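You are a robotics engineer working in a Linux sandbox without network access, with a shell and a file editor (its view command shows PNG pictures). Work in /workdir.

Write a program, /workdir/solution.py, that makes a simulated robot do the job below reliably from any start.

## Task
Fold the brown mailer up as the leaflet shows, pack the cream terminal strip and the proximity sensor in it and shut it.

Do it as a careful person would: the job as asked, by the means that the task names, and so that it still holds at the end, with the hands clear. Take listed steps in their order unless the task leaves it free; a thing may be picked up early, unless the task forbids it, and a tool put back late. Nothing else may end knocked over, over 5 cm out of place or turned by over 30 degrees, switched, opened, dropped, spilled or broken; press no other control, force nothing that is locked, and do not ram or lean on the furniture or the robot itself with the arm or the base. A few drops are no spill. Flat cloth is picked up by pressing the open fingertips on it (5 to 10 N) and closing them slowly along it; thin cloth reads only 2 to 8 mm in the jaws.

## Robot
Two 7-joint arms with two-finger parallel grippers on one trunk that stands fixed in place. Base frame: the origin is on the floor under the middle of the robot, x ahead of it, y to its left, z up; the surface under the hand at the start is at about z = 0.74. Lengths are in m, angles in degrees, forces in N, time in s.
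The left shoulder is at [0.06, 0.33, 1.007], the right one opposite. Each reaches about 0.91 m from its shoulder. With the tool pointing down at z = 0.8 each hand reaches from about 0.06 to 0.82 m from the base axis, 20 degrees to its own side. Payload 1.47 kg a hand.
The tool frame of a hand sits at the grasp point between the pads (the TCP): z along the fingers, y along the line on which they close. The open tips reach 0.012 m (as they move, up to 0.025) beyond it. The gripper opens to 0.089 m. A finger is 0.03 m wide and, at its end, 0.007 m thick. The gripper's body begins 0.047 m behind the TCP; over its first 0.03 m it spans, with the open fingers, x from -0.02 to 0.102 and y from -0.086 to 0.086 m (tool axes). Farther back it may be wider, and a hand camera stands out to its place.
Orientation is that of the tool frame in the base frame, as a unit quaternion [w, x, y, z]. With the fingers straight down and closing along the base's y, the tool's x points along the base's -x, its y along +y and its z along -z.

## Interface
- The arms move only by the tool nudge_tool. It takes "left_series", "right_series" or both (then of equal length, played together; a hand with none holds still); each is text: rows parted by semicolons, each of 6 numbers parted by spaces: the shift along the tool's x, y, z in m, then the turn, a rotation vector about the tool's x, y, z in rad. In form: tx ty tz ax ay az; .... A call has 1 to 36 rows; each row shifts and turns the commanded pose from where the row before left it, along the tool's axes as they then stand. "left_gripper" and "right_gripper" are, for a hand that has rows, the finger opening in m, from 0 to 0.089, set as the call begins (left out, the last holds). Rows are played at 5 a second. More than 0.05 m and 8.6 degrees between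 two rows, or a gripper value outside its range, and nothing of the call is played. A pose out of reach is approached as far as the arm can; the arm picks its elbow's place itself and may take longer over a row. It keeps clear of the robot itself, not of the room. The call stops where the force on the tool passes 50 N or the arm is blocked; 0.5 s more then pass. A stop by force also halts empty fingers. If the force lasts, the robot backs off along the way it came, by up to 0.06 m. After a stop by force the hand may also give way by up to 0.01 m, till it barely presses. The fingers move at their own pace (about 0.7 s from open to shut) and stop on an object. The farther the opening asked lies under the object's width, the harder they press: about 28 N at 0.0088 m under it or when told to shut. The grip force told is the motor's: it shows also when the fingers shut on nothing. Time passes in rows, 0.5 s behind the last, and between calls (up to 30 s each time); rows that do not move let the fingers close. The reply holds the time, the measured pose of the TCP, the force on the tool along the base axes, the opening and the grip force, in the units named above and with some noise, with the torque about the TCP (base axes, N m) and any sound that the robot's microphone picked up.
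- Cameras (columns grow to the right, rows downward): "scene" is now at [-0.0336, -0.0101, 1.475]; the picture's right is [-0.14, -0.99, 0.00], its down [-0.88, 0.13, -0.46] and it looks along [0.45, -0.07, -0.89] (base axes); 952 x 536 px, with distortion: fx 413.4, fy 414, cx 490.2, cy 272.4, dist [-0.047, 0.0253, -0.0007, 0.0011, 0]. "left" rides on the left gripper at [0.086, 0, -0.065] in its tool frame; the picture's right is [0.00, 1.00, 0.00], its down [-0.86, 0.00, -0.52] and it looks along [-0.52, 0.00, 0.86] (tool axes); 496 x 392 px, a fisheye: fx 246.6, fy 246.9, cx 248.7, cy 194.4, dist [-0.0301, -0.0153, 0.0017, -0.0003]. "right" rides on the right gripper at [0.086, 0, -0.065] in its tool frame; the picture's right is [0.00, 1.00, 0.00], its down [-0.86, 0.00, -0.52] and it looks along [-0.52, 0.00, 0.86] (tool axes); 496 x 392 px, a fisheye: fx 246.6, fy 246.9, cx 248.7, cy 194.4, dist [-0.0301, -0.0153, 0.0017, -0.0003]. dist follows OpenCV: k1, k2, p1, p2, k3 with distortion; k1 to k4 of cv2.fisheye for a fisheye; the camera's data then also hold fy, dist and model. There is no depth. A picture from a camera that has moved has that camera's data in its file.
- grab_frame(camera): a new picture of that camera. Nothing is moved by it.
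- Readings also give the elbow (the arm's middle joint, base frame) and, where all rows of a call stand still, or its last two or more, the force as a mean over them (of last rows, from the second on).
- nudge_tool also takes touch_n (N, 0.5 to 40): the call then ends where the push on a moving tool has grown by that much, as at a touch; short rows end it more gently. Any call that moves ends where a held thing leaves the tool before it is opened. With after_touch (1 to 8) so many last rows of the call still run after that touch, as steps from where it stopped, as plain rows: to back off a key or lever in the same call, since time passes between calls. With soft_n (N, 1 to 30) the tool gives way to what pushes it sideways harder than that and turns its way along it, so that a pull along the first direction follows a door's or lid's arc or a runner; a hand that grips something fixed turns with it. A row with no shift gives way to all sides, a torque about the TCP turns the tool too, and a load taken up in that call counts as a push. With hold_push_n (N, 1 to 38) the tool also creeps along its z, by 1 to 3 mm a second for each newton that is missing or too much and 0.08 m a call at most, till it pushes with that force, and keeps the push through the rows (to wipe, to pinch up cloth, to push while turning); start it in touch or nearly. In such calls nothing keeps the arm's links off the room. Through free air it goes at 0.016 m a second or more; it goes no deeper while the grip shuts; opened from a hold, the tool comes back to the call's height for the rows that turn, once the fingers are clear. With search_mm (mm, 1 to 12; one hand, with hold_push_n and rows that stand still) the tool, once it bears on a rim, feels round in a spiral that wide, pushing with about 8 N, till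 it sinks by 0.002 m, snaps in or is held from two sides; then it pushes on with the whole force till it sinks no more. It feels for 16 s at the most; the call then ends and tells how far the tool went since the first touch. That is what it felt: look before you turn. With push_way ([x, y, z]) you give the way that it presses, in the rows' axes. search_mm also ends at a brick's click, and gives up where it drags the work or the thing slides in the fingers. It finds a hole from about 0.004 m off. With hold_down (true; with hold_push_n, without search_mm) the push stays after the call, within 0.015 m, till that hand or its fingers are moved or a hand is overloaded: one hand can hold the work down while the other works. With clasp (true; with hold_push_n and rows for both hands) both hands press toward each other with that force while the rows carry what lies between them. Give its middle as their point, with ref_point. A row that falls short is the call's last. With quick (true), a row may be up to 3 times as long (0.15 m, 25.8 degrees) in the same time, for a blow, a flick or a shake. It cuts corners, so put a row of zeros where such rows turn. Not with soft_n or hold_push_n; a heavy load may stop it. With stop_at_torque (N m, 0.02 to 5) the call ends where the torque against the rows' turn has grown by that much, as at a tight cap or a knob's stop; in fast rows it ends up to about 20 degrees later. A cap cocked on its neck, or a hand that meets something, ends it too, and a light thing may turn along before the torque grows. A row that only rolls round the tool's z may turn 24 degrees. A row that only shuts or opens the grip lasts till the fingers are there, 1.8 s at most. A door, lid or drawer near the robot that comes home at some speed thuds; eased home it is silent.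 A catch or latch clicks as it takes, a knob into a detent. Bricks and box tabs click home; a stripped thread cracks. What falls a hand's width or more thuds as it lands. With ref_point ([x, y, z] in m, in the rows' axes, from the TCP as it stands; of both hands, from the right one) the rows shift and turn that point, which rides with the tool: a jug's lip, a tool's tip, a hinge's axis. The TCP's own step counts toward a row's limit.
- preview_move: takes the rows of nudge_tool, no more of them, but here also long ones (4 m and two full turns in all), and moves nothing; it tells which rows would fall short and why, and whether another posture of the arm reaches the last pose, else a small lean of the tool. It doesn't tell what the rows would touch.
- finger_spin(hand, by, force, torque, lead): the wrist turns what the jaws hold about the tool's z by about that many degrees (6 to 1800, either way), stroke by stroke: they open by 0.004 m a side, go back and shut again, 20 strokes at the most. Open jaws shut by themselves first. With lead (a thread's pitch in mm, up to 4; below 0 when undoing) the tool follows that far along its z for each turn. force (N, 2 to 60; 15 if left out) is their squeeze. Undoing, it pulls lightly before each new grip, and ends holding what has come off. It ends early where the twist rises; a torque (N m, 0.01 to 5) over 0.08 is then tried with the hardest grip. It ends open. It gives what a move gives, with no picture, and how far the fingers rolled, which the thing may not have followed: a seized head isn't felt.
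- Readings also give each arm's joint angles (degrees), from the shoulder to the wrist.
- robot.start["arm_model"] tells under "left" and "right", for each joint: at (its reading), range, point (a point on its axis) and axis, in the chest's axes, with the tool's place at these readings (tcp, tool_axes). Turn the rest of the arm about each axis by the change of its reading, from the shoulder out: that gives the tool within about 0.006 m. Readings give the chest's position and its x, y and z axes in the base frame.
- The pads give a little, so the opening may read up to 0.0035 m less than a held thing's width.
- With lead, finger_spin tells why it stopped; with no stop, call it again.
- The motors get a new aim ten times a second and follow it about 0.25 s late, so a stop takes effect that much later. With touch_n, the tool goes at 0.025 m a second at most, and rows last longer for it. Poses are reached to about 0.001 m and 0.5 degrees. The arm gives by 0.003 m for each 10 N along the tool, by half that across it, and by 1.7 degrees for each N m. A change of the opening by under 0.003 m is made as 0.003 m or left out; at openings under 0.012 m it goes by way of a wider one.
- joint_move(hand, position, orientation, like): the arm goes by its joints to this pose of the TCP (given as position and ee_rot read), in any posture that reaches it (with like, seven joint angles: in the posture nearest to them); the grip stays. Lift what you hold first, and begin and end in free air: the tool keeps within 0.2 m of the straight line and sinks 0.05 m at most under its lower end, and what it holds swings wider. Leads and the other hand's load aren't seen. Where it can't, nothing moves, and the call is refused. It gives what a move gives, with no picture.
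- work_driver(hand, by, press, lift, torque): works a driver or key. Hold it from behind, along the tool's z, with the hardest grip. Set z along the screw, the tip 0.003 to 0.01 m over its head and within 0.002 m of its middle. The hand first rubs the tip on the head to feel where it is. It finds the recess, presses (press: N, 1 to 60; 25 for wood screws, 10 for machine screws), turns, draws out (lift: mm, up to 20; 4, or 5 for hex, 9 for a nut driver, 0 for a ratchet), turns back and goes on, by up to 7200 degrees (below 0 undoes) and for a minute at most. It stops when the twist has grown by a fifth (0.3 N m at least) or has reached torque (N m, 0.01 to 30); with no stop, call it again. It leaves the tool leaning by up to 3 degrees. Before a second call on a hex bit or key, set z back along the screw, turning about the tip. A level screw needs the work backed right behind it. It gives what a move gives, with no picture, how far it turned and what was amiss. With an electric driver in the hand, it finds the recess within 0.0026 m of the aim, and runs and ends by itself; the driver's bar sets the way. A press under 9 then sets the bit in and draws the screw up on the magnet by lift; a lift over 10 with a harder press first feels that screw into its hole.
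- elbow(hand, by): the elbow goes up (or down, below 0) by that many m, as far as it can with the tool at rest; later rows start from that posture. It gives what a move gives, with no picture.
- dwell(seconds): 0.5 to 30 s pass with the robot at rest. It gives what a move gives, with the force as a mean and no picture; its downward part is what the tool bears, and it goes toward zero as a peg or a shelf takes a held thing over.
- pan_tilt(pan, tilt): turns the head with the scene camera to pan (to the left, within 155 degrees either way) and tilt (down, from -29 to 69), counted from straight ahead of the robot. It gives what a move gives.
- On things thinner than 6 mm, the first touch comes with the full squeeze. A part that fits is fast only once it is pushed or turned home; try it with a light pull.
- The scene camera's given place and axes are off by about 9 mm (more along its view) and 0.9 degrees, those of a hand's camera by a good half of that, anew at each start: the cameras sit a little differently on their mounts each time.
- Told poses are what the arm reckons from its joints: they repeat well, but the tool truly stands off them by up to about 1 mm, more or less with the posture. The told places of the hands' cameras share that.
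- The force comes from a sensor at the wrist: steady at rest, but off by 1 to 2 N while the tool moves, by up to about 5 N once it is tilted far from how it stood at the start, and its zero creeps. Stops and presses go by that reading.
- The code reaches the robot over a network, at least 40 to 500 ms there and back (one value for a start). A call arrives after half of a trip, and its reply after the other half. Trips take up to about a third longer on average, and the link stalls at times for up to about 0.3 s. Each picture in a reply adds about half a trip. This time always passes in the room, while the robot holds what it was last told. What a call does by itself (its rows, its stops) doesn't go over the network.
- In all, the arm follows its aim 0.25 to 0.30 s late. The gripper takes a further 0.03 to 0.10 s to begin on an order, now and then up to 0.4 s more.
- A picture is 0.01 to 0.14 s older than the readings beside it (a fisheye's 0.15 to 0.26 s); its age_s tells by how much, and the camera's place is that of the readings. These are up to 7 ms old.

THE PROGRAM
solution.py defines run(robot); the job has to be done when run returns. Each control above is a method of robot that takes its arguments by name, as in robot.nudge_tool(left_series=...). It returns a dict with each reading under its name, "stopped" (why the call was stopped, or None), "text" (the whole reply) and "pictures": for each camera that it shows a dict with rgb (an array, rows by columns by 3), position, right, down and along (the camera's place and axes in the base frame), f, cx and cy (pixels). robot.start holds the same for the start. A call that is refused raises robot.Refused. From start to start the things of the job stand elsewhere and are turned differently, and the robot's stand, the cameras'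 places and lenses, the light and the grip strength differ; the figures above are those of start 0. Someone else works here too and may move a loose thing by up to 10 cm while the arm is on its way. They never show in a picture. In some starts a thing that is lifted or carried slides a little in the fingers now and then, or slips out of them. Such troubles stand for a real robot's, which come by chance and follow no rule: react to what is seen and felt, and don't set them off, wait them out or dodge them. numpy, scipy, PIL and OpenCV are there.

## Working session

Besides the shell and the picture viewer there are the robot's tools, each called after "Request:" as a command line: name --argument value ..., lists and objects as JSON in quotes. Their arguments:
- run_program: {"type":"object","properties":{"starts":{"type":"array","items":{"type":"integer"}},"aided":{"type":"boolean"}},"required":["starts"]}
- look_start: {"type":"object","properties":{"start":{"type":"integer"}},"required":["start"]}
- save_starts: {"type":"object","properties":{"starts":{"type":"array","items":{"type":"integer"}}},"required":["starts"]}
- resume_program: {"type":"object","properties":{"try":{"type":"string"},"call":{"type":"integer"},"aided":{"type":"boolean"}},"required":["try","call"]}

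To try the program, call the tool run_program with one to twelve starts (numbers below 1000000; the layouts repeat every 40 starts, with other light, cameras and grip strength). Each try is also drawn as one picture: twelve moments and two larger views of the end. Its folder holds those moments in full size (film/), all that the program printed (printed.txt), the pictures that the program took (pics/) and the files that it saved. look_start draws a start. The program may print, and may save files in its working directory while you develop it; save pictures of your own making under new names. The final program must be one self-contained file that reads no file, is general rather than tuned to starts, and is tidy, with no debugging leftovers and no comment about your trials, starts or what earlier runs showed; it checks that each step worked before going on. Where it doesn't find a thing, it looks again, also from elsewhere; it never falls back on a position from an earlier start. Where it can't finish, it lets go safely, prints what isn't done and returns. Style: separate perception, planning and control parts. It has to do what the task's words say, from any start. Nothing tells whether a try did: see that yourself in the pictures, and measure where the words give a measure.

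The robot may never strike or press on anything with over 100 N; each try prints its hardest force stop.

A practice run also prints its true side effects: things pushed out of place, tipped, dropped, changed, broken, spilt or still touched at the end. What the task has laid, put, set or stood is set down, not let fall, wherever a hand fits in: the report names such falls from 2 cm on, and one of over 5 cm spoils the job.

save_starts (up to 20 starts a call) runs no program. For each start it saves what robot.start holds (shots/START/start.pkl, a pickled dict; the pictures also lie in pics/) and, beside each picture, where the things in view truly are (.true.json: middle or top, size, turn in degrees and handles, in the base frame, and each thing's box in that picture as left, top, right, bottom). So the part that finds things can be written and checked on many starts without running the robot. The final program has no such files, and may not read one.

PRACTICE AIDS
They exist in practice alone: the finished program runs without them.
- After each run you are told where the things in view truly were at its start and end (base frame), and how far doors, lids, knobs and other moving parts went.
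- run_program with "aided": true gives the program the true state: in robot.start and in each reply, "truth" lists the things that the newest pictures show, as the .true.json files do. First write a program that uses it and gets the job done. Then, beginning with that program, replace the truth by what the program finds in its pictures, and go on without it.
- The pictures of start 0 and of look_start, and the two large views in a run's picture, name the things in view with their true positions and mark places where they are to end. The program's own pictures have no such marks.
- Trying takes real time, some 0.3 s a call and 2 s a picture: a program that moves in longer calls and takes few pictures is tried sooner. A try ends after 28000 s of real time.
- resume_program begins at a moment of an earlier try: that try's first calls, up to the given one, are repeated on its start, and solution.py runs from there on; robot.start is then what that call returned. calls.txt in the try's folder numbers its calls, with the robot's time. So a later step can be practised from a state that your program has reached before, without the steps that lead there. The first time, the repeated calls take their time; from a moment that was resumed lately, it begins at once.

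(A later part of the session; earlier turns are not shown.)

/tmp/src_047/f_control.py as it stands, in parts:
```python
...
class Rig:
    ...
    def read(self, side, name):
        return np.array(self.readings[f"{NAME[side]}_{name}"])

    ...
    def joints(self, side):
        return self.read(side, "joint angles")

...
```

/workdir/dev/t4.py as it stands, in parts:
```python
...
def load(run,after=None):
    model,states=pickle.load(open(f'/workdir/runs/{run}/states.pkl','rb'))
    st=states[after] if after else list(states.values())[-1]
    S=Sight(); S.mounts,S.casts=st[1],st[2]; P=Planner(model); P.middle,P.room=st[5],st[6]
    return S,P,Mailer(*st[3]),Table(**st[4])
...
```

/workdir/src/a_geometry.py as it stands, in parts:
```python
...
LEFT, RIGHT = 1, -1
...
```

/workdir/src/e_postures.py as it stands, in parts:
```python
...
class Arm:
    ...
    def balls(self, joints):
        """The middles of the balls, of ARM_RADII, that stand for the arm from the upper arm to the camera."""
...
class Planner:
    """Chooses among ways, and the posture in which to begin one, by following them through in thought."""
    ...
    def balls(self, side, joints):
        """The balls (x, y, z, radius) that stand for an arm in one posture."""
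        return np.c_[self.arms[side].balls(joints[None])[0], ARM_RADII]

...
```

```bash
cd /workdir; sed -n 330,600p src/g_job.py; cat dev/dry.py dev/sweep.py
```

```text
            raise Failed(f"the {name} side wall does not click home")
        self.expect({f"{name} outer": 90, f"{name} top": 85, f"{name} inner": 94, "front": 89, "back": 90,
                     f"{name} front ear": 90, f"{name} back ear": 90})

    def fold_sides(self):
        near = LEFT if self.mailer.y >= 0 else RIGHT
        self.let_go(self.fold_ears(-near), 36)
        self.expect({"front": 85})
        former = self.fold_ears(near)
        holder = self.pinch(near, lambda: ways_to_pinch_tuck(near, self.mailer.folds["back"]), 70, lambda: ways_to_roll_in(-near))
        self.let_go(former, 36)
        self.expect({"front": 85, "back": 91})
        self.find_mailer()
        self.lock_side_wall(-near, holder)
        self.let_go(holder, 50)
        self.loose = ("lid",)
        holder = self.pinch_front(-near, lambda: ways_to_roll_in(near))
        self.lock_side_wall(near, holder)
        self.let_go(holder, 36)
        self.find_mailer()

    def overview(self):
        """The head's view, and the tints of the table where the arms do not hide it."""
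        view = self.look("scene")
        return view, self.sight.tints_past(view, np.vstack([self.planner.balls(side, self.rig.joints(side)) for side in NAME]))

    def find_part(self, part, earlier):
        """Looks for a part on the table, first with the head, which saw the tints earlier there, then with the hands."""
        sight, (view, tints) = self.sight, self.overview()
        likely = newly_grey(tints, earlier) * (WITHIN_REACH.points(0)[..., 0] > self.table.edge)
        foot = sight.part_on_table(view, part, self.mailer, WITHIN_REACH, likely)
        for side in (part.side, -part.side):
            if foot is None:
                trip = self.set_out(side, ways_to_scan(side), FULL_OPENING)
                for leg in trip.way:
                    if foot is None:
                        trip.go(leg, step=40)
                        around = Plan.around(self.rig.pose(side)[:, 3], 340, 2.0)
                        foot = sight.part_on_table(self.look(NAME[side]), part, self.mailer, around)
                self.go_home(side)
        if foot is None:
            raise Failed(f"the {part.name} is not found")
        return foot

    def reach_for(self, part, foot):
        """Brings the better hand over a part and, if that lies on the table, looks at it again from there.

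        Gives the trip that the hand is on, or None if the part is no longer near where it was.
        """
        frame, inside = self.mailer.frame, part in self.packed
        opening = part.width + (11 if inside else 28)

        def ways(side, place, foot):
            return ways_to_pack(side, part, np.linalg.solve(frame, foot), opening, place, self.mailer.folds)

        def cost(side, place):
            return least_cost(self.options(side, ways(side, place, foot), frame)) + 8 * (place is None)

        side, place = min(product(NAME, (place_for(part, self.packed), None)), key=lambda choice: cost(*choice))
        trip = self.set_out(side, ways(side, place, foot), opening)
        trip.go("hover", step=30)
        if inside:
            return trip
        plan, aim_now = Plan.around(foot[:, 3], 120, 1.0), self.rig.aims[side]
        likely = within(plan.points(0), foot, part.length / 2 + 20, part.width / 2 + 15)
        foot = self.sight.part_on_table(self.look(NAME[side]), part, self.mailer, plan, likely)
        for way in [] if foot is None else ways(side, place, foot):
            if sum(gap(frame @ way["hover"][-1], aim_now)) < 45:
                return Trip(self.rig, side, way, frame)
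        self.withdraw(side)
        return None

    def withdraw(self, side):
        """Takes a hand straight up to above the lid, and home."""
        pose = self.rig.pose(side)
        self.rig.settle(side)
        self.rig.move(side, [shifted(pose, (0, 0, max(0, TABLE_Z + 270 - pose[2, 3])))])
        self.go_home(side)

    def carry(self, part, side, poses):
        """Carries a part through poses and tells whether it is still held."""
        self.rig.play(side, densify(self.rig.aims[side], poses, 14, 6))
        return holds(part, self.rig.opening(side))

    def release(self, side):
        self.rig.grip(side, min(self.rig.opening(side) + 9, FULL_OPENING))
        self.carrier = None

    def lay_in(self, part, trip):
        """Takes a part and sets it down in the mailer; tells whether it got there without being lost.

        A part that sits askew in the jaws, or does not go in, is put aside.
        """
        rig, side = self.rig, trip.side
        over, grasp = trip.poses("take")
        rig.move(side, trip.poses("hover")[-1:])
        rig.touch(side, [over, grasp], 6, step=5)
        if gap(rig.pose(side), grasp)[0] > 8 or not holds(part, trip.grip(0)):
            return False
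        self.carrier = side
        if not self.carry(part, side, trip.poses("lift", "bring")):
            return False
        self.find_mailer()
        overhang = self.sight.overhang(self.look(NAME[side]), rig.pose(side) @ np.linalg.inv(grasp_of(part)))
        offset = 0 if overhang is None else overhang - part.length / 2
        trip.frame = self.mailer.frame
        if "carry" in trip.way and abs(offset) < 18:
            trip.frame = self.mailer.frame @ pose_of((offset, 0, 0))
            if not self.carry(part, side, trip.poses("carry")):
                return False
            height = trip.touch("lower", 3)
            if not holds(part, rig.opening(side)):
                return False
            if height is None or height < 35:
                self.release(side)
                trip.go("leave", step=12)
                return True
            self.carry(part, side, trip.poses("carry"))
        if self.carry(part, side, trip.poses("put aside")[:1]):
            trip.touch("put aside", 3)
        return False

    def look_inside(self, side, parts):
        self.find_mailer()
        self.set_out(side, ways_to_look_inside(side), FULL_OPENING).go("view", step=40)
        self.packed = self.sight.parts_in_mailer(self.look(NAME[side]), parts, self.mailer)
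        self.go_home(side)

    def pack_part(self, part, earlier):
        """Packs a part. If it falls into the mailer, or lies in the way there, it is taken up and laid anew."""
        for _ in range(2 * TRIES):
            self.find_mailer()
            inside = part in self.packed
            trip = self.reach_for(part, self.mailer.frame @ self.packed[part] if inside else self.find_part(part, earlier))
            if trip:
                laid = self.lay_in(part, trip)
                if not laid:
                    self.release(trip.side)
                self.withdraw(trip.side)
                self.look_inside(trip.side, PARTS[:PARTS.index(part) + 1])
                if (laid or inside) and part in self.packed and lies_clear(part, self.packed[part]):
                    return
        raise Failed(f"the {part.name} does not get into the mailer")

    def pack(self):
        _, earlier = self.overview()
        for part in PARTS:
            self.pack_part(part, earlier)

    def fold_wing(self, side):
        """Folds a wing against the lid and keeps it squeezed there."""
        rig = self.rig
        for _ in range(TRIES):
            trip = self.set_out(side, ways_to_fold_wing(side), WING_OPENING)
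            rig.move(side, trip.poses("bend")[:1], step=30)
            trip.go("bend", step=12)
            for (opening, _), pose in zip(WING_SQUEEZE, trip.poses("squeeze")):
                rig.move(side, [pose], opening, step=5)
            if holds_doubled_card(trip.grip(0)):
                self.expect({f"{NAME[side]} wing": 170})
                return trip
            self.let_go(trip, WING_OPENING)
            self.find_mailer()
        raise Failed(f"the {NAME[side]} wing does not fold")

    def leave_wing(self, trip):
        self.let_go(trip, 24)
        self.expect({f"{NAME[trip.side]} wing": 103})

    def fold_flaps(self):
        """Folds the wings and the tuck; one hand always keeps the mailer in its place."""
        self.find_mailer()
        near = self.better_hand(ways_to_lower_lid, ways_to_hold_wall_top)
        tuck = self.pinch(near, lambda: ways_to_fold_tuck(near, self.mailer.folds), 44, lambda: ways_to_fold_wing(-near))
        self.expect({**UPRIGHT, "lid": 0})
        self.find_mailer()
        first = self.fold_wing(-near)
        tuck.go("bend")
        self.rig.wait(SET_TIME)
        if not holds_card(self.rig.opening(near)):
            raise Failed("the tuck has slipped from the fingers")
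        tuck.go("ease")
        self.let_go(tuck, 30)
        self.expect({"tuck": 70})
        self.find_mailer()
        second = self.fold_wing(near)
        self.leave_wing(first)
        self.holder = self.hold_down(-near, lambda: ways_to_hold_wall_top(-near), 12, 6, lambda: ways_to_lower_lid(near))
        self.leave_wing(second)

    def tuck_in(self, holder):
        """Lowers the lid with the tuck bent in; the hand that held the mailer takes it over. Gives that hand's trip."""
        rig, side = self.rig, -holder.side
        self.find_mailer()
        trip = self.set_out(side, ways_to_lower_lid(side, max(0, self.mailer.folds["lid"] - 4)), STRADDLE_OPENING)
        trip.go("approach")
        trip.go("bend", step=8)
        trip.go("lower", step=8)
        presser = Trip(rig, -side, ways_to_press_lid(-side)[0], trip.frame)
        rig.settle(-side)
        rig.move(-side, [shifted(rig.aims[-side], (0, 0, 15))])
        presser.go("approach")
        presser.go("take over", step=4)
        self.let_go(trip, STRADDLE_OPENING + 12)
        return presser

    def measure_lid(self):
        """Looks at the lid from both sides and gives how far it is down."""
        self.find_mailer()
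        for side in NAME:
            self.set_out(side, ways_to_look_at_lid(side), FULL_OPENING).go("view", step=40)
        for _ in range(2):
            self.find_mailer(NAME)
        for side in NAME:
            self.go_home(side)
        return self.mailer.folds["lid"]

    def shut(self):
        side = self.holder.side
        presser = self.tuck_in(self.holder)
        for force in (10, 16, 22):
            presser.touch("press", force)
            self.rig.wait(SET_TIME)
            self.let_go(presser)
            self.expect({"lid": 86, "tuck": 92, "left wing": 95, "right wing": 95})
            lid = self.measure_lid()
            if lid > SHUT:
                return
            if lid < TUCKED_IN - 8:
                presser = self.tuck_in(self.hold_down(side, lambda: ways_to_hold_wall_top(side), 12, 6, lambda: ways_to_lower_lid(-side)))
            else:
                presser = self.set_out(side, ways_to_press_lid(side), 0)
                presser.go("approach")
                presser.go("take over", step=4)
        self.let_go(presser)
        raise Failed("the lid does not stay shut")

    def give_up(self):
        """Sets down what is carried, lets go and takes both hands clear."""
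        rig = self.rig
        for side in NAME:
            with suppress(Failed):
                rig.settle(side)
                if side == self.carrier:
                    rig.touch(side, [shifted(rig.aims[side], (0, 0, TABLE_Z + 25 - rig.aims[side][2, 3]))], 3)
                rig.grip(side, min(rig.opening(side) + 20, FULL_OPENING))
                if rig.aims[side][2, 3] < TABLE_Z + 270:
                    rig.move(side, [rig.aims[side] @ pose_of((0, 0, -50))])
                self.withdraw(side)


def run(robot):
    job = Job(robot)
    steps = [("find the blank", job.survey), ("fold the front wall up", job.raise_front_wall),
             ("fold the back wall up", job.raise_back_wall), ("fold the ears and the side walls in", job.fold_sides),
             ("pack the parts", job.pack), ("fold the wings and the tuck", job.fold_flaps), ("shut the lid", job.shut)]
    for number, (_, step) in enumerate(steps):
        try:
            step()
        except Failed as failure:
            job.give_up()
            print(f"Stopped: {failure}. Not done: {'; '.join(what for what, _ in steps[number:])}.")
            return
    print("The mailer is folded, packed and shut.")
"""Kinematic dry run of the job's planning on a fake robot."""
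import pickle,json,glob,time,sys,copy
exec(''.join(open(f).read() for f in sorted(glob.glob('/workdir/src/[a-z]_*.py'))))
np.set_printoptions(suppress=True,precision=1,linewidth=200)
def truth(n):
    T={}
    for f in glob.glob(f'/workdir/shots/{n}/pics/*.true.json'):
        d=json.load(open(f))
        for t in (d if isinstance(d,list) else d.get('things',d)): T[t['name']]=t
    return T
class Fake:
    class Refused(Exception): pass
    def __init__(s,n):
        s.start=pickle.load(open(f'/workdir/shots/{n}/start.pkl','rb')); s.arms={k:Arm(s.start,k) for k in NAME}
        s.q={k:np.array(s.start[NAME[k]+'_joint angles']) for k in NAME}; s.miss=0; s.start.update(s.reply())
    def pose(s,k):
        p,R,_,_=s.arms[k].chain(s.q[k][None]); return pose_of(p[0],R[0])
    def reply(s,stopped=None):
        r={'stopped':stopped,'text':'heard: click'}
        for k,n in NAME.items():
            P=s.pose(k); x,y,z,w=Rotation.from_matrix(P[:3,:3]).as_quat()
            r.update({n+'_position':P[:3,3]/1000,n+'_ee_rot':[w,x,y,z],n+'_opening':.003,n+'_wrist_force':np.random.randn(3),n+'_joint angles':s.q[k].copy()})
        return r
    def nudge_tool(s,touch_n=None,**a):
        for k,n in NAME.items():
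            if n+'_series' in a:
                P=s.pose(k); rows=a[n+'_series'].split(';')
                for row in rows[:max(1,len(rows)-2)] if touch_n else rows:
                    v=np.array(row.split(),float); P=P@pose_of(1000*v[:3],Rotation.from_rotvec(v[3:]).as_matrix())
                    q,miss=s.arms[k].solve(s.q[k][None],P,5); s.q[k]=q[0]; s.watch(k,miss[0])
        return s.reply('touch' if touch_n and touch_n!=8 else None)
    def watch(s,k,miss):
        if not hasattr(s,'P'): return
        w=s.P.wants(k,s.q[k][None],s.q[-k])[0]
        for t,v in (('other',45-12*w[1]),('body',50-25*w[0]),('limit',20-8*w[4]),('miss',-miss)):
            if v<s.worst.get(t,(1e9,))[0]: s.worst[t]=(v,s.tag)
    def joint_move(s,hand,position,orientation,like):
        s.q[LEFT if hand=='left' else RIGHT]=np.array(like); return s.reply()
    def preview_move(s,**a): return {'text':'','stopped':None}
    def dwell(s,**a): return s.reply()
    pan_tilt=dwell
holds_card=lambda *a: True
holds=lambda *a: True
TERMS='body other room height limit elbow wrist'.split()
def why(P,side,option,frame,others):
    """The worst term of each kind along an option's way."""
    arm=P.arms[side]; q=option.at_home[None]; other=others[None]; p0,R0,_,_=arm.chain(q); pose=pose_of(p0[0],R0[0]); out={}
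    for name,leg in option.way.items():
        other=others.get(name,other)
        for p in densify(pose,[frame@x for x in leg],40,10):
            q,miss=arm.solve(q,p,3); w=np.r_[P.wants(side,q,other)[0],np.sqrt(2*miss[0])]
            for t,v in zip(TERMS+['miss'],w):
                if v>out.get(t,(0.8,))[0]: out[t]=(v,name)
        pose=frame@leg[-1]
    return ' '.join('%s %.0f@%s'%(t,v*v,n) for t,(v,n) in out.items())
class Dry(Job):
    def __init__(s,n,place=None):
        s.fake=Fake(n); super().__init__(s.fake); s.T=truth(n); s.log=[]
        m=s.T['brown mailer']; s.mailer=Mailer(1000*m['centre'][0],1000*m['centre'][1],(m['yaw']+180)%180-90)
        if place: s.mailer=Mailer(*place,{'front':85,'back':40})
        s.planner.middle=s.mailer.y; s.planner.room=(-668,756); s.table=Table(s.mailer.x-150,s.planner.room,np.zeros((0,2)),np.zeros((0,2)))
        for k in NAME: s.go_home(k)
        s.fake.P=s.planner; s.fake.worst={}; s.fake.tag=''
    def find_mailer(s,*a,**k): return 0
    def look(s,*a): return None
    def fold_ear(s,*a): super().fold_ear(*a); return True
    def options(s,*a,**k):
        s.got=super().options(*a,**k); return s.got
    def set_out(s,side,ways,opening,frame=None,**k):
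        f=sys._getframe(1)
        while f.f_code.co_name in('approach','hold_down','pinch'): f=f.f_back
        other=s.rig.joints(-side); s.fake.tag=f.f_code.co_name
        try: return super().set_out(side,ways,opening,frame,**k)
        finally:
            o=s.got[0]
            s.log.append((f.f_code.co_name,NAME[side][0],[w is o.way for w in ways].index(True),o.cost,o.at_home.round(),why(s.planner,side,o,s.mailer.frame if frame is None else frame,{None:other,**(k.get('others') or {})}) if o.cost>3 else ''))
    def show(s,tag,above=4):
        print(tag,'max %.1f'%max(l[3] for l in s.log),' '.join('%s %.0f@%s'%(t,*v) for t,v in s.fake.worst.items()),flush=True)
        for l in s.log:
            if l[3]>above: print('     %s %s way %d cost %.1f %s %s'%l,flush=True)
WORST_COST=1e9
exec(open('/workdir/dev/dry.py').read())
holds_doubled_card=lambda *a: True
Job.measure_lid=lambda s: 90
def rest(j):
    j.raise_back_wall(); j.fold_sides(); j.fold_flaps(); j.shut()
if sys.argv[1]=='0':
  for x in map(int,sys.argv[2:]):
    for y,yaw in ((0,-8),(15,9),(-90,-7),(-90,0),(-170,-7),(90,8)):
        j=Dry(6,(x,y,yaw)); j.rig.opening=lambda side: 7.0
        j.mailer=j.mailer.folded({'lid':0})
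        rest(j); j.show((x,y,yaw),6)
else:
  for n in range(int(sys.argv[2]),int(sys.argv[3])):
    j=Dry(n); m=j.mailer; j.raise_front_wall(); j.show((n,round(m.x),round(m.y),m.yaw),6)
```

```bash
cd /workdir; cat dev/hook.py; tail -30 runs/049_start49/log.txt | cut -c1-260; grep -l "robot's body" runs/*/log.txt; grep -h "robot's body" runs/*/log.txt | cut -c1-300
```

```text
# ---- dev only
import pickle, sys, time, base64, traceback
np.set_printoptions(suppress=True, precision=1, linewidth=200)
SHORT = {'front wall':'F','back wall':'B','left front ear':'lfe','right front ear':'rfe','left back ear':'lbe','right back ear':'rbe','left outer wall':'lo','right outer wall':'ro','left wall top':'lt','right wall top':'rt','left inner wall':'li','right inner wall':'ri','lid':'lid','left lid wing':'lw','right lid wing':'rw','tuck flap':'tuck'}
class D: job = None; lines = []; truth = {}; states = {}; shown = {}; n = 0; base = 0; pics = []; joints = []
def log(*a): D.lines.append(' '.join(str(v) for v in a))
def take(rep):
    for t in rep.get('truth') or []: D.truth[t['name']] = t
def tstate(full=False):
    m = D.truth.get('brown mailer')
    if not m: return ''
    s = 'T(%.0f %.0f z%.0f y%.1f t%.0f)' % (1000 * m['centre'][0], 1000 * m['centre'][1], 1000 * m['centre'][2] - 741, (m['yaw'] + 180) % 180 - 90, m['tilt'])
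    for k, v in SHORT.items():
        t = D.truth.get('brown mailer ' + k)
        if t and (abs(t['now'] - D.shown.get(v, 0)) > 1.5 or (full and abs(t['now']) > 1.5)):
            s += ' %s=%.0f' % (v, t['now']); D.shown[v] = t['now']
    for k in ('cream terminal strip', 'proximity sensor'):
        t = D.truth.get(k)
        if t and (np.abs(np.array(t['centre']) - D.shown.get(k, 0)).max() > .0025):
            s += ' %s(%.0f %.0f z%.0f y%.0f t%.0f)' % (k.split()[-1], *(1000 * np.array(t['centre']) - (0, 0, 740)), t['yaw'], t['tilt']); D.shown[k] = np.array(t['centre'])
    return s
def where():
    names = []
    f = sys._getframe(2)
    while f and len(names) < 9:
        me = f.f_locals.get('self')
        if isinstance(me, Trip) and f.f_code.co_name in ('go', 'touch'): names.append('+'.join(f.f_locals.get('legs') or [f.f_locals.get('leg')]))
        elif isinstance(me, Job): names.append(f.f_code.co_name); break
        f = f.f_back
    return '/'.join(reversed(names))
_call = Rig.call
def call(self, control, **a):
    try: r = _call(self, control, **a)
    except Failed as f: log('REFUSED', f); raise
    finally: D.n += 1
    take(self.readings)
    side = LEFT if ('left_series' in a or a.get('hand') == 'left') else RIGHT if ('right_series' in a or a.get('hand') == 'right') else getattr(D, 'side', LEFT)
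    D.side = side
    p = self.pose(side); tip = apply(p, (0, 0, finger_length(min(self.opening(side), 89))))
    fr = D.job.mailer.frame if D.job and D.job.mailer else np.eye(4)
    heard = [l for l in self.readings['text'].splitlines() if l.startswith('heard')]
    log('%3d %5.0fs %-26s %s %-4s p%s o%.1f f%s' % (D.base + D.n, self.readings['time_s'], where(), NAME[side][0], control[:4], apply(np.linalg.inv(fr), tip), self.opening(side), fr[:3, :3].T @ self.force(side)), tstate(), ('STOP ' + str(r)[:60]) if r else '', *heard)
    D.joints.append((D.base + D.n, side, self.joints(side).round().tolist()))
    if 'out of reach' in self.readings['text']: log('       REACH', self.joints(LEFT), self.joints(RIGHT), [l for l in self.readings['text'].splitlines() if 'reach' in l])
    return r
Rig.call = call
def picture(self, camera):
    rep = self.robot.grab_frame(camera=camera); D.n += 1; take(rep)
    D.pics.append((D.base + D.n, camera, {k: (cv2.imencode('.jpg', np.asarray(v), [1, 97, cv2.IMWRITE_JPEG_SAMPLING_FACTOR, cv2.IMWRITE_JPEG_SAMPLING_FACTOR_444])[1] if k == 'rgb' else v) for k, v in rep['pictures'][camera].items()}, dict(D.truth), D.job.mailer, where(), {s: (self.pose(s), self.opening(s)) for s in NAME}))
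    return rep['pictures'][camera]
Rig.picture = picture
_find = Job.find_mailer
def find(self, *a, **k):
    t = time.process_time(); r = _find(self, *a, **k); m = self.mailer; T = D.truth.get('brown mailer')
    err = ' err(%.1f %.1f %.1f)' % (m.x - 1000 * T['centre'][0], m.y - 1000 * T['centre'][1], m.yaw - ((T['yaw'] + 180) % 180 - 90)) if T else ''
    log('%3d    FIND %.1f %.1f %.1f moved %.1f%s ag %.2f cpu %.1f' % (D.base + D.n, m.x, m.y, m.yaw, r, err, D.ag, time.process_time() - t), ' '.join('%s=%.0f' % (c, m.folds[c]) for c in self.loose), tstate())
    return r
Job.find_mailer = find
_ag = Sight.agreement
def ag(self, *a):
    D.ag = _ag(self, *a); return D.ag
Sight.agreement = ag
_opt = Job.options
def options(self, side, ways, *a, **k):
    t = time.process_time(); o = _opt(self, side, ways, *a, **k)
    if o: log('       PLAN', NAME[side], 'way', [w is o[0].way for w in ways].index(True), 'cost %.1f' % o[0].cost, o[0].at_home.round(), 'cpu %.1f' % (time.process_time() - t))
    return o
Job.options = options
_mp = match_part
def match_part(image, plan, part, least, shade=np.asarray, ground=0.0):
    scores = []; mm = cv2.minMaxLoc
    def spy(a): r = mm(a); scores.append(r[1]); return r
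    cv2.minMaxLoc = spy
    try: f = _mp(image, plan, part, -9, shade, ground)
    finally: cv2.minMaxLoc = mm
    r = (max(scores[-11:]), f[0, 3], f[1, 3], np.degrees(np.arctan2(f[1, 0], f[0, 0]))); T = [t for k, t in D.truth.items() if k.endswith(part.name)]
    err = ' err(%.1f %.1f %.1f)' % (r[1] - 1000 * T[0]['centre'][0], r[2] - 1000 * T[0]['centre'][1], (r[3] - T[0]['yaw'] + 90) % 180 - 90) if T else ''
    log('       PART', part.name, shade.__name__, 'score %.2f at %.0f %.0f %.0f' % r, err, 'local', apply(np.linalg.inv(D.job.mailer.frame), (r[1], r[2], 740))[:2])
    return f if r[0] > least else None
_oh = Sight.overhang
def oh(self, view, grip):
    r = _oh(self, view, grip); T = [apply(np.linalg.inv(grip), 1000 * np.array(t['centre'])) for k, t in D.truth.items() if k.endswith(('strip', 'sensor'))]
    log('       OVERHANG', r, min(T, key=np.linalg.norm) if T else ''); return r
Sight.overhang = oh
def wrap(name):
    f = getattr(Job, name)
    def g(self, *a, **k):
        if name in SKIP: return
        log('==', name, a); r = f(self, *a, **k)
        m = self.mailer
        D.states[name] = (D.base + D.n, self.sight.mounts, self.sight.casts, (m.x, m.y, m.yaw, m.folds), vars(self.table), self.planner.middle, self.planner.room)
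        log('== done', name, 'call', D.base + D.n, tstate(True))
        if name == UNTIL: raise Failed('dev stop')
        return r
    setattr(Job, name, g)
STEPS = [n for n in ('survey', 'raise_front_wall', 'raise_back_wall', 'fold_sides', 'pack', 'fold_flaps', 'shut') if hasattr(Job, n)]
SKIP = STEPS[:STEPS.index(AFTER) + 1] if AFTER else []
for n in STEPS: wrap(n)
_init = Job.__init__
def init(self, robot):
    if AFTER:
        model, st = pickle.loads(base64.b64decode(STATE))
        robot.start.update({k: v for k, v in model.items() if k not in robot.start or k == 'arm_model'})
    _init(self, robot); D.job = self; take(robot.start)
    D.model = {k: robot.start[k] for k in ('arm_model', 'chest position', 'chest axes')}
    if AFTER:
        D.base, self.sight.mounts, self.sight.casts, m, t, self.planner.middle, self.planner.room = st
        self.mailer, self.table = Mailer(*m), Table(**t); self.loose = ('back',) if 'wall' in AFTER else () if AFTER == 'survey' else ('lid',)
Job.__init__ = init
_run = run
def run(robot):
    try: _run(robot)
    except Exception: log(traceback.format_exc()); print(traceback.format_exc()[-600:])
    finally:
        open('log.txt', 'w').write('\n'.join(D.lines) + '\n')
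        pickle.dump((D.model, D.states), open('states.pkl', 'wb'))
        pickle.dump([(n, c, p, t, m and (m.x, m.y, m.yaw, m.folds), w, h) for n, c, p, t, m, w, h in D.pics], open('pics.pkl', 'wb'))
        pickle.dump(D.joints, open('joints.pkl', 'wb'))
       PLAN left way 0 cost 5.2 [ 10. -22. -16. 132.  39.  82. -20.] cpu 0.7
326   863s swing                      l join p[-53.2 341.9 302.1] o24.1 f[-0.2  0.7  0.2] T(418 -147 z1 y-7.0 t0) 
327   864s set_out                    l nudg p[-53.1 342.4 302.5] o0.0 f[0.1 0.9 0.4] T(418 -147 z1 y-7.0 t0) 
328   867s approach                   l nudg p[-31.5  86.7 130.4] o0.0 f[0.3 1.  0.5] T(418 -147 z1 y-7.0 t0) 
329    FIND 418.7 -146.6 -6.9 moved 4.0 err(0.7 0.4 0.1) ag 1.00 cpu 0.3 lid=1 T(418 -147 z1 y-7.0 t0)
330   869s approach/approach          l nudg p[-30.9  86.7  82.9] o0.0 f[-0.   1.   0.5] T(418 -147 z1 y-7.0 t0) 
331   872s hold_down/touch            l nudg p[-30.3  86.9  69.6] o0.0 f[-0.3  1.5  1.8] T(418 -147 z1 y-7.0 t0) STOP stopped in row 8 (left hand): the force on the tool changed 
332   873s hold_down                  l nudg p[-30.5  86.   68.5] o0.0 f[-3.6  2.5 12.7] T(418 -147 z1 y-7.0 t0) 
333    FIND 418.7 -147.3 -7.0 moved 0.9 err(0.7 -0.3 0.0) ag 1.00 cpu 0.3 lid=1 T(418 -147 z1 y-7.0 t0)
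334   875s let_go                     r nudg p[ 53.1 -48.1 121.7] o23.8 f[-1.1 -0.5 -1. ] T(418 -147 z0 y-7.0 t0) lid=-2 rw=157 
335   878s let_go/leave               r nudg p[  57. -160.  145.] o23.8 f[-0.4 -0.2 -1. ] T(418 -147 z0 y-7.0 t0) rw=104 
336   880s go_home                    r nudg p[  35.  -229.7  314.2] o23.8 f[-0.6 -0.4 -1.1] T(418 -147 z0 y-7.0 t0) 
== done fold_flaps call 336 T(418 -147 z0 y-7.0 t0) F=90 B=90 lfe=90 rfe=90 lbe=90 rbe=90 lo=90 ro=90 lt=85 rt=82 li=94 ri=97 lw=104 rw=104 tuck=73
== shut ()
337    FIND 418.8 -147.6 -7.0 moved 0.5 err(0.8 -0.6 -0.0) ag 1.00 cpu 0.3 lid=0 T(418 -147 z0 y-7.0 t0)
       PLAN right way 0 cost 4.5 [-88. -20.  51. 112.  10.  89.  56.] cpu 0.3
338   887s swing                      r join p[  11.2 -371.5  295.6] o23.8 f[ 0.  -0.4 -0.3] T(418 -147 z0 y-7.0 t0) 
339   889s set_out                    r nudg p[  12.3 -371.3  297.2] o49.7 f[ 0.1 -0.4 -0.5] T(418 -147 z0 y-7.0 t0) 
340   894s tuck_in/approach           r nudg p[ 49.5 -25.5 196.6] o49.7 f[ 0.2 -0.6 -0.4] T(418 -147 z0 y-7.0 t0) 
341   898s tuck_in/bend               r nudg p[ 40.8 -24.7 147.4] o50.0 f[-0.4  0.5  2. ] T(418 -147 z0 y-7.0 t0) lid=1 tuck=113 
342   904s tuck_in/lower              r nudg p[-20.  -25.1  94.5] o51.1 f[-1.9  0.4  3.1] T(419 -147 z0 y-7.0 t0) lid=51 tuck=115 
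       REACH [ 27.2  14.4   9.7 132.8  81.   36.7 -41.1] [-30.5 -50.8  78.9 160.8  66.   29.7  88.9] ["right hand out of reach, approached as far as the arm can: row 24 (row 24: the arm would meet the robot's body; short by 0.003 m and 2.0 degrees)"]
343   905s give_up                    l nudg p[-31.   87.8  63.2] o20.9 f[0.6 0.6 2.7] T(419 -147 z0 y-7.0 t0) 
344   906s give_up                    l nudg p[-32.3 122.9  97.5] o20.2 f[-0.1  0.9 -0.1] T(419 -147 z0 y-7.0 t0) 
345   909s withdraw                   l nudg p[-31.9 122.9 252.2] o20.2 f[-0.   1.   0.1] T(420 -147 z0 y-7.0 t0) 
346   911s go_home                    l nudg p[-63.  339.8 302.4] o20.2 f[-0.   1.   0.3] T(420 -147 z0 y-7.0 t0) 
347   912s give_up                    r nudg p[-21.3 -25.6  96.6] o70.9 f[ 0.4 -0.6  0.8] T(421 -147 z0 y-7.0 t0) lid=44 tuck=73 strip(426 -123 z11 y173 t0) 
348   914s give_up                    r nudg p[-44.7 -25.  141.3] o70.6 f[-0.2 -0.  -0.6] T(408 -146 z0 y-8.0 t0) lid=31 strip(413 -122 z11 y172 t0) sensor(406 -172 z15 y-7 t0) 
349   916s withdraw                   r nudg p[-43.9 -25.6 254. ] o70.6 f[-0.5 -0.1 -0.8] T(408 -146 z0 y-8.0 t0) 
350   919s go_home                    r nudg p[  99.7 -369.6  303.4] o70.6 f[-0.5  0.1 -0.8] T(408 -146 z0 y-8.0 t0) 
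runs/049_start49/log.txt
       REACH [ 27.2  14.4   9.7 132.8  81.   36.7 -41.1] [-30.5 -50.8  78.9 160.8  66.   29.7  88.9] ["right hand out of reach, approached as far as the arm can: row 24 (row 24: the arm would meet the robot's body; short by 0.003 m and 2.0 degrees)"]
```

```bash
cd /workdir; for d in runs/049_start*; do echo == $d; grep -E "^(STEP|PLAN|REACH|PART|OVERHANG|FAIL)" $d/log.txt | cut -c1-150 | head -0; wc -l $d/calls.txt; cat $d/printed.txt | tail -3; done; head -30 runs/049_start44/log.txt | cut -c1-220
```

```text
== runs/049_start44
400 runs/049_start44/calls.txt
The mailer is folded, packed and shut.
== runs/049_start45
372 runs/049_start45/calls.txt
The mailer is folded, packed and shut.
== runs/049_start47
366 runs/049_start47/calls.txt
The mailer is folded, packed and shut.
== runs/049_start49
350 runs/049_start49/calls.txt
Stopped: the right hand was held up: the pose is out of reach. Not done: shut the lid.
== runs/049_start50
369 runs/049_start50/calls.txt
The mailer is folded, packed and shut.
== runs/049_start51
368 runs/049_start51/calls.txt
The mailer is folded, packed and shut.
== runs/049_start52
367 runs/049_start52/calls.txt
The mailer is folded, packed and shut.
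== runs/049_start54
367 runs/049_start54/calls.txt
The mailer is folded, packed and shut.
== survey ()
  1     1s survey                     l nudg p[ 459.7  656.8 1027.7] o88.9 f[0.1 0.  0. ] T(568 -58 z0 y1.0 t0) strip(608 336 z8 y-148 t0) sensor(620 -351 z12 y-97 t0) 
  2     3s go_home                    l nudg p[ 409.5  390.  1047.6] o88.9 f[0.4 0.3 0. ] T(568 -58 z0 y1.0 t0) 
  3     4s survey                     r nudg p[ 516.5 -309.7 1027.8] o88.9 f[-0.1 -0.3 -0.2] T(568 -58 z0 y1.0 t0) 
  4     6s go_home                    r nudg p[ 410.2 -389.6 1048.3] o88.9 f[0.  0.  0.5] T(568 -58 z0 y1.0 t0) 
  5     7s survey                     r pan_ p[ 410.4 -389.8 1048. ] o88.9 f[ 0.1 -0.2  0. ] T(568 -58 z0 y1.0 t0) 
  7     9s go_home                    l nudg p[-157.8  396.1  307.4] o88.9 f[ 0.3 -0.  -0.1] T(568 -58 z0 y1.0 t0) 
  8    10s go_home                    r nudg p[-187.3 -382.6  307.4] o88.9 f[ 0.2 -0.1 -0.3] T(568 -58 z0 y1.0 t0) 
       PLAN left way 0 cost 0.8 [  20.  -27.  -21.  126.    3.   79. -155.] cpu 0.1
 10    18s swing                      l join p[-158.6  368.9  308.1] o88.9 f[0.  0.2 0.1] T(568 -58 z0 y1.0 t0) 
 11    20s set_out                    l nudg p[-158.7  369.   308.2] o88.9 f[0.  0.2 0.1] T(568 -58 z0 y1.0 t0) 
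 12    22s survey/view 25             l nudg p[-60.8  52.5 240.3] o88.9 f[ 0.1 -0.3  0.1] T(568 -58 z0 y1.0 t0) 
 13    24s look                       l dwel p[-60.8  53.  240.2] o88.9 f[0.1 0.1 0. ] T(568 -58 z0 y1.0 t0) 
 15    27s survey/view 110            l nudg p[-60.3  53.  240.3] o88.9 f[ 0.1 -0.   0. ] T(568 -58 z0 y1.0 t0) 
 16    28s look                       l dwel p[-60.3  53.  240.4] o88.9 f[0.  0.2 0. ] T(568 -58 z0 y1.0 t0) 
 18    31s survey/view 195            l nudg p[-59.5  52.8 240.2] o88.9 f[ 0.2 -0.   0.3] T(568 -58 z0 y1.0 t0) 
 19    32s look                       l dwel p[-60.3  53.2 239.6] o88.9 f[0.1 0.1 0. ] T(568 -58 z0 y1.0 t0) 
 21    36s go_home                    l nudg p[-157.7  368.2  308.4] o88.9 f[0.1 0.1 0. ] T(568 -58 z0 y1.0 t0) 
       PLAN right way 0 cost 1.3 [  94.  -88.  -46.  116.  -54.  120. -110.] cpu 0.1
 22    39s swing                      r join p[-190.3 -384.   313.4] o88.9 f[ 0.3 -0.4 -0.5] T(568 -58 z0 y1.0 t0) 
 23    41s swing                      r join p[-184.4 -376.3  312.4] o88.9 f[-0.  -0.4  0.1] T(568 -58 z0 y1.0 t0) 
 24    44s swing                      r join p[-186.7 -355.2  307.4] o88.9 f[ 0.2 -0.4  0. ] T(568 -58 z0 y1.0 t0) 
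 25    45s set_out                    r nudg p[-186.8 -355.5  307.7] o88.9 f[ 0.1 -0.4  0. ] T(568 -58 z0 y1.0 t0) 
 26    47s survey/view 25             r nudg p[-63.6 -48.5 240.1] o88.9 f[ 0.6 -0.5 -0.2] T(568 -58 z0 y1.0 t0) 
 27    48s look                       r dwel p[-63.6 -48.5 240. ] o88.9 f[-0.  -0.4  0. ] T(568 -58 z0 y1.0 t0) 
 29    52s survey/view 110            r nudg p[-63.6 -49.  240.3] o88.9 f[0.3 0.1 0. ] T(568 -58 z0 y1.0 t0) 
 30    53s look                       r dwel p[-63.8 -48.7 240.8] o88.9 f[-0.  -0.3  0.1] T(568 -58 z0 y1.0 t0) 
 32    56s survey/view 195            r nudg p[-63.8 -48.8 240.7] o88.9 f[ 0.4 -0.3  0. ] T(568 -58 z0 y1.0 t0) 
 33    57s look                       r dwel p[-63.7 -48.7 240.8] o88.9 f[ 0.3 -0.3 -0.1] T(568 -58 z0 y1.0 t0) 
 35    60s go_home                    r nudg p[-187.1 -356.8  307. ] o88.9 f[ 0.3 -0.1 -0.1] T(568 -58 z0 y1.0 t0) 
```

```bash
cd /workdir; cat > /tmp/b1.py <<'E'
exec(open('/workdir/dev/dry.py').read())
model,st=pickle.load(open('runs/049_start49/states.pkl','rb'))
P=Planner(model)
def show(side,q):
    b=P.balls(side,np.array(q))
    d=np.linalg.norm(b[:,None,:3]-P.body[:,:3],axis=2)-b[:,3:]-P.body[:,3]
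    for i,bb in enumerate(b): print(i,bb,d[i].min().round(),P.body[d[i].argmin()])
show(RIGHT,[-30.5,-50.8,78.9,160.8,66,29.7,88.9])
print(P.arms[RIGHT].limits, P.arms[RIGHT].points, P.arms[RIGHT].zero)
# all recorded end-of-call postures: lowest body clearances that were accepted
rows=[]
for d in sorted(glob.glob('runs/0[34]*')):
    try:
        model,_=pickle.load(open(d+'/states.pkl','rb')); J=pickle.load(open(d+'/joints.pkl','rb'))
    except Exception: continue
    P=Planner(model)
    for n,side,q in J:
        b=P.balls(side,np.array(q))[2:]
        dd=np.linalg.norm(b[:,None,:3]-P.body[:,:3],axis=2)-b[:,3:]-P.body[:,3]
        i,j=np.unravel_index(dd.argmin(),dd.shape)
        rows.append((dd.min().round(),d,n,side,i+2,P.body[j].round().tolist(),q))
rows.sort(key=lambda r:r[0])
for r in rows[:25]: print(r)
E
python3 /tmp/b1.py
```

```text
0 [ -37.7 -272.3 1099.6   60. ] 14.0 [  60.1 -329.9 1015.    68. ]
1 [-135.5 -214.7 1192.2   60. ] 125.0 [ -70.    0. 1180.   40.]
2 [-103.8 -173.5 1200.    62. ] 76.0 [ -70.    0. 1180.   40.]
3 [ -20.  -113.9 1189.5   55. ] 30.0 [ -70.    0. 1180.   40.]
4 [  51.  -123.6 1142.6   50. ] 84.0 [ -70.    0. 1125.   40.]
5 [ 121.9 -133.4 1095.7   50. ] 103.0 [  60.1 -329.9 1015.    68. ]
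6 [ 207.1 -145.  1039.5   55. ] 114.0 [  60.1 -329.9 1015.    68. ]
7 [ 273.9 -154.9 1074.2   48. ] 167.0 [  60.1 -329.9 1015.    68. ]
8 [ 306.5 -159.  1010.1   45. ] 187.0 [  60.1 -329.9 1015.    68. ]
9 [ 340.3 -163.2  943.3   50. ] 209.0 [  60.1 -329.9  960.    68. ]
10 [ 369.7 -166.8  885.5   42. ] 240.0 [  60.1 -329.9  905.    68. ]
11 [ 337.5 -251.5  927.3   28. ] 193.0 [  60.1 -329.9  905.    68. ]
[[-175.  175.]
 [-116.  118.]
 [-175.  175.]
 [  -3.  181.]
 [-175.  175.]
 [ -95.  178.]
 [-175.  175.]] [[  60.1 -329.9 1007. ]
 [  60.1 -329.9 1007. ]
 [  16.5 -216.7 1273.7]
 [  58.1 -243.2 1291.7]
 [ 338.5 -454.  1305.7]
 [ 338.5 -454.  1305.7]
 [ 396.8 -502.8 1208.7]] [-68.9 -24.5  33.9 121.1  13.6  79.9 140. ]
(np.float64(-39.0), 'runs/047_start25', 257, 1, np.int64(2), [-70.0, 0.0, 1015.0, 40.0], [-63.0, -90.0, 74.0, 126.0, 83.0, 91.0, 170.0])
(np.float64(-39.0), 'runs/047_start25', 258, 1, np.int64(2), [-70.0, 0.0, 1015.0, 40.0], [-63.0, -90.0, 74.0, 126.0, 83.0, 91.0, 170.0])
(np.float64(-37.0), 'runs/047_start25', 249, 1, np.int64(2), [-70.0, 0.0, 1015.0, 40.0], [-64.0, -92.0, 78.0, 125.0, 86.0, 90.0, 170.0])
(np.float64(-37.0), 'runs/047_start25', 250, 1, np.int64(2), [-70.0, 0.0, 1015.0, 40.0], [-64.0, -92.0, 78.0, 125.0, 86.0, 90.0, 170.0])
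(np.float64(-36.0), 'runs/047_start25', 255, 1, np.int64(2), [-70.0, 0.0, 960.0, 40.0], [-63.0, -97.0, 88.0, 126.0, 96.0, 83.0, 170.0])
(np.float64(-36.0), 'runs/047_start25', 256, 1, np.int64(2), [-70.0, 0.0, 960.0, 40.0], [-63.0, -97.0, 88.0, 126.0, 96.0, 83.0, 170.0])
(np.float64(-35.0), 'runs/047_start25', 252, 1, np.int64(2), [-70.0, 0.0, 960.0, 40.0], [-63.0, -96.0, 87.0, 127.0, 95.0, 84.0, 170.0])
(np.float64(-35.0), 'runs/047_start25', 253, 1, np.int64(2), [-70.0, 0.0, 960.0, 40.0], [-63.0, -96.0, 87.0, 127.0, 95.0, 85.0, 170.0])
(np.float64(-4.0), 'runs/048_start8', 354, -1, np.int64(3), [-70.0, 0.0, 1180.0, 40.0], [-34.0, -52.0, 97.0, 154.0, 72.0, 16.0, 97.0])
(np.float64(-4.0), 'runs/048_start8', 358, -1, np.int64(3), [-70.0, 0.0, 1180.0, 40.0], [-34.0, -52.0, 97.0, 154.0, 72.0, 16.0, 97.0])
(np.float64(17.0), 'runs/049_start44', 376, 1, np.int64(3), [-70.0, 0.0, 1235.0, 40.0], [-32.0, -47.0, 83.0, 146.0, 42.0, 23.0, 114.0])
(np.float64(20.0), 'runs/047_start25', 358, 1, np.int64(3), [-70.0, 0.0, 1180.0, 40.0], [-55.0, -43.0, 112.0, 134.0, 84.0, 9.0, 63.0])
(np.float64(20.0), 'runs/047_start25', 359, 1, np.int64(3), [-70.0, 0.0, 1235.0, 40.0], [-28.0, -45.0, 84.0, 146.0, 66.0, 20.0, 78.0])
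(np.float64(20.0), 'runs/047_start8', 48, 1, np.int64(3), [-70.0, 0.0, 1235.0, 40.0], [-40.0, -30.0, 114.0, 140.0, 45.0, 33.0, 120.0])
(np.float64(20.0), 'runs/047_start8', 49, 1, np.int64(3), [-70.0, 0.0, 1235.0, 40.0], [-41.0, -30.0, 115.0, 140.0, 45.0, 33.0, 119.0])
(np.float64(20.0), 'runs/048_start8', 49, 1, np.int64(3), [-70.0, 0.0, 1235.0, 40.0], [-41.0, -30.0, 115.0, 140.0, 46.0, 34.0, 118.0])
(np.float64(21.0), 'runs/049_start47', 337, -1, np.int64(3), [-70.0, 0.0, 1180.0, 40.0], [-39.0, -44.0, 98.0, 157.0, 66.0, 8.0, 100.0])
(np.float64(21.0), 'runs/049_start47', 341, -1, np.int64(3), [-70.0, 0.0, 1180.0, 40.0], [-39.0, -44.0, 98.0, 157.0, 65.0, 8.0, 100.0])
(np.float64(22.0), 'runs/048_start8', 48, 1, np.int64(3), [-70.0, 0.0, 1235.0, 40.0], [-41.0, -30.0, 114.0, 140.0, 46.0, 33.0, 119.0])
(np.float64(23.0), 'runs/047_start25', 354, 1, np.int64(3), [-70.0, 0.0, 1180.0, 40.0], [-55.0, -42.0, 112.0, 134.0, 84.0, 9.0, 63.0])
(np.float64(23.0), 'runs/047_start8', 47, 1, np.int64(3), [-70.0, 0.0, 1235.0, 40.0], [-43.0, -30.0, 115.0, 139.0, 44.0, 33.0, 118.0])
(np.float64(23.0), 'runs/048_start8', 47, 1, np.int64(3), [-70.0, 0.0, 1235.0, 40.0], [-42.0, -30.0, 114.0, 139.0, 45.0, 33.0, 118.0])
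(np.float64(24.0), 'runs/048_start8', 45, 1, np.int64(3), [-70.0, 0.0, 1235.0, 40.0], [-40.0, -30.0, 112.0, 140.0, 43.0, 34.0, 120.0])
(np.float64(24.0), 'runs/048_start8', 46, 1, np.int64(3), [-70.0, 0.0, 1235.0, 40.0], [-40.0, -30.0, 112.0, 140.0, 43.0, 34.0, 120.0])
(np.float64(24.0), 'runs/049_start52', 342, -1, np.int64(3), [-70.0, 0.0, 1180.0, 40.0], [-48.0, -43.0, 104.0, 147.0, 49.0, 8.0, 112.0])
```

```bash
cd /workdir; for d in runs/049_start*; do echo == $d; grep -E "done raise_front|done fold_flaps" $d/log.txt | cut -c1-70;  grep -A3 "== shut" $d/log.txt | grep PLAN; grep "tuck_in/lower" $d/log.txt | cut -c1-200; done; grep -rl preview runs/*/calls.txt | head
```

```text
== runs/049_start44
== done raise_front_wall call 76 T(501 1 z1 y0.0 t0) F=84 B=39
== done fold_flaps call 365 T(502 0 z0 y2.0 t0) F=90 B=90 lfe=90 rfe=9
       PLAN left way 0 cost 2.5 [-65. -29.  43. 119.  15.  93.  64.] cpu 0.3
371   957s tuck_in/lower              l nudg p[-27.   25.4  82.6] o50.9 f[ 0.1 -0.   1.6] T(502 1 z0 y2.0 t0) B=91 lid=61 tuck=114 
== runs/049_start45
== done raise_front_wall call 75 T(447 -57 z0 y0.0 t0) F=85 B=42
== done fold_flaps call 337 T(447 -58 z0 y-2.0 t0) F=90 B=90 lfe=90 rf
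       PLAN right way 0 cost 3.5 [-68. -24.  40. 117.  10.  90.  61.] cpu 0.3
343   867s tuck_in/lower              r nudg p[-26.9 -24.4  80.4] o50.4 f[-0.6  0.2  2.7] T(447 -58 z0 y-2.0 t0) B=91 lid=62 
== runs/049_start47
== done raise_front_wall call 74 T(447 -103 z0 y-6.0 t0) F=85 B=41
== done fold_flaps call 331 T(446 -106 z0 y-8.0 t0) F=90 B=90 lfe=90 r
       PLAN right way 0 cost 3.1 [-80. -21.  46. 114.  10.  90.  60.] cpu 0.4
337   840s tuck_in/lower              r nudg p[-24.9 -26.   80.4] o50.7 f[-0.4 -0.2  2.3] T(446 -106 z0 y-8.0 t0) lid=62 strip(454 -84 z11 y172 t0) 
== runs/049_start49
== done raise_front_wall call 76 T(423 -148 z1 y-6.0 t0) F=85 B=41
== done fold_flaps call 336 T(418 -147 z0 y-7.0 t0) F=90 B=90 lfe=90 r
       PLAN right way 0 cost 4.5 [-88. -20.  51. 112.  10.  89.  56.] cpu 0.3
342   904s tuck_in/lower              r nudg p[-20.  -25.1  94.5] o51.1 f[-1.9  0.4  3.1] T(419 -147 z0 y-7.0 t0) lid=51 tuck=115 
== runs/049_start50
== done raise_front_wall call 75 T(459 11 z1 y0.0 t0) F=85 B=42
== done fold_flaps call 334 T(461 13 z0 y2.0 t0) F=90 B=90 lfe=90 rfe=
       PLAN left way 0 cost 3.1 [-65. -28.  42. 119.  14.  92.  63.] cpu 0.3
340   842s tuck_in/lower              l nudg p[-26.2  25.4  80.9] o50.4 f[ 0.3 -2.5  1.2] T(461 13 z0 y2.0 t0) lid=62 tuck=114 
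== runs/049_start51
== done raise_front_wall call 74 T(422 33 z0 y0.0 t0) F=85 B=41
== done fold_flaps call 333 T(412 34 z0 y1.0 t0) F=90 B=90 lfe=90 rfe=
       PLAN left way 0 cost 3.2 [-58. -24.  36. 119.  10.  90.  64.] cpu 0.3
339   834s tuck_in/lower              l nudg p[-26.6  25.8  80.2] o50.4 f[ 0.3 -2.5  1.1] T(412 34 z0 y1.0 t0) lid=63 
== runs/049_start52
== done raise_front_wall call 76 T(470 -28 z0 y0.0 t0) F=85 B=42
== done fold_flaps call 332 T(467 -30 z0 y-4.0 t0) F=90 B=90 lfe=90 rf
       PLAN right way 0 cost 2.7 [-66. -27.  42. 118.  13.  91.  64.] cpu 0.3
338   867s tuck_in/lower              r nudg p[-26.  -24.3  81.1] o50.4 f[-2.1  0.7  3.1] T(468 -30 z0 y-4.0 t0) B=91 lid=62 tuck=114 
== runs/049_start54
== done raise_front_wall call 74 T(472 33 z0 y0.0 t0) F=85 B=41
== done fold_flaps call 332 T(463 31 z0 y3.0 t0) F=90 B=90 lfe=90 rfe=
       PLAN left way 0 cost 2.9 [-66. -27.  42. 118.  13.  91.  63.] cpu 0.3
338   946s tuck_in/lower              l nudg p[-24.6  26.6  81.6] o50.8 f[-0.2 -0.6  4.4] T(463 31 z0 y3.0 t0) lid=61 tuck=115 
runs/046_start13/calls.txt
```

```bash
cd /workdir; ls runs/049_start49 runs/049_start49/film; grep -n preview runs/046_start13/calls.txt | head -3 | cut -c1-200; grep -i -h "preview" runs/046_start13/log.txt | head -5 | cut -c1-300; cat runs/046_start13/printed.txt | head -20 | cut -c1-400
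```

```text
runs/049_start49:
calls.txt
film
film.png
joints.pkl
log.txt
pics
pics.pkl
printed.txt
solution.py
states.pkl

runs/049_start49/film:
00_0s.png
01_42s.png
02_117s.png
03_199s.png
04_280s.png
05_458s.png
06_547s.png
07_623s.png
08_696s.png
09_764s.png
10_874s.png
11_919s.png
45:45 76.8 s preview_move
46:46 76.9 s preview_move
47:47 77.0 s preview_move
['approach', 'seat', 'lift 10', 'lift 10', 'lift 24', 'lift 24', 'lift 24', 'lift 38', 'lift 38', 'lift 52', 'lift 52', 'lift 52', 'lower', 'lower', 'scoop', 'scoop', 'scoop', 'scoop', 'scoop', 'scoop', 'rock', 'rock', 'rock', 'rock', 'lay', 'lay', 'lay', 'lay', 'bend', 'bend', 'bend', 'bend', 'ease', 'ease', 'ease', 'leave']
[ 64.6 -40.5 -42.5 126.4 -29.5  82.8 135.2] [ 24.3  28.6 -17.6 115.6  35.3  62.5 -33.4]
{'stopped': None, 'text': 'left hand would fall short: row 12, 20, 21 (row 12: the arm would meet the other arm; short by 0.004 m and 0.0 degrees; another posture of the arm reaches the last pose)', 'left hand would fall short': 'row 12, 20, 21 (row 12: the arm would meet the other arm; short by 0.004 m and 0.0 degrees; another posture of the arm reaches the last pose)'} 1.1362652778625488
{'stopped': None, 'text': 'left hand would fall short: row 12, 20 (row 12: the arm would meet the other arm; short by 0.004 m and 0.0 degrees; no clear posture reaches the last pose from here; it does with the tool turned by [-3.0, 15.0, 0.0] degrees about the base axes)', 'left hand would fall short': 'row 12, 20 (row 12: the arm would meet the other arm; short by 0.004 m and 0.0 degrees; no clea
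{'stopped': None, 'text': 'every row is in reach', 'every row is in reach': ''} 0.24298763275146484grep: runs/046_start13/log.txt: No such file or directory
```

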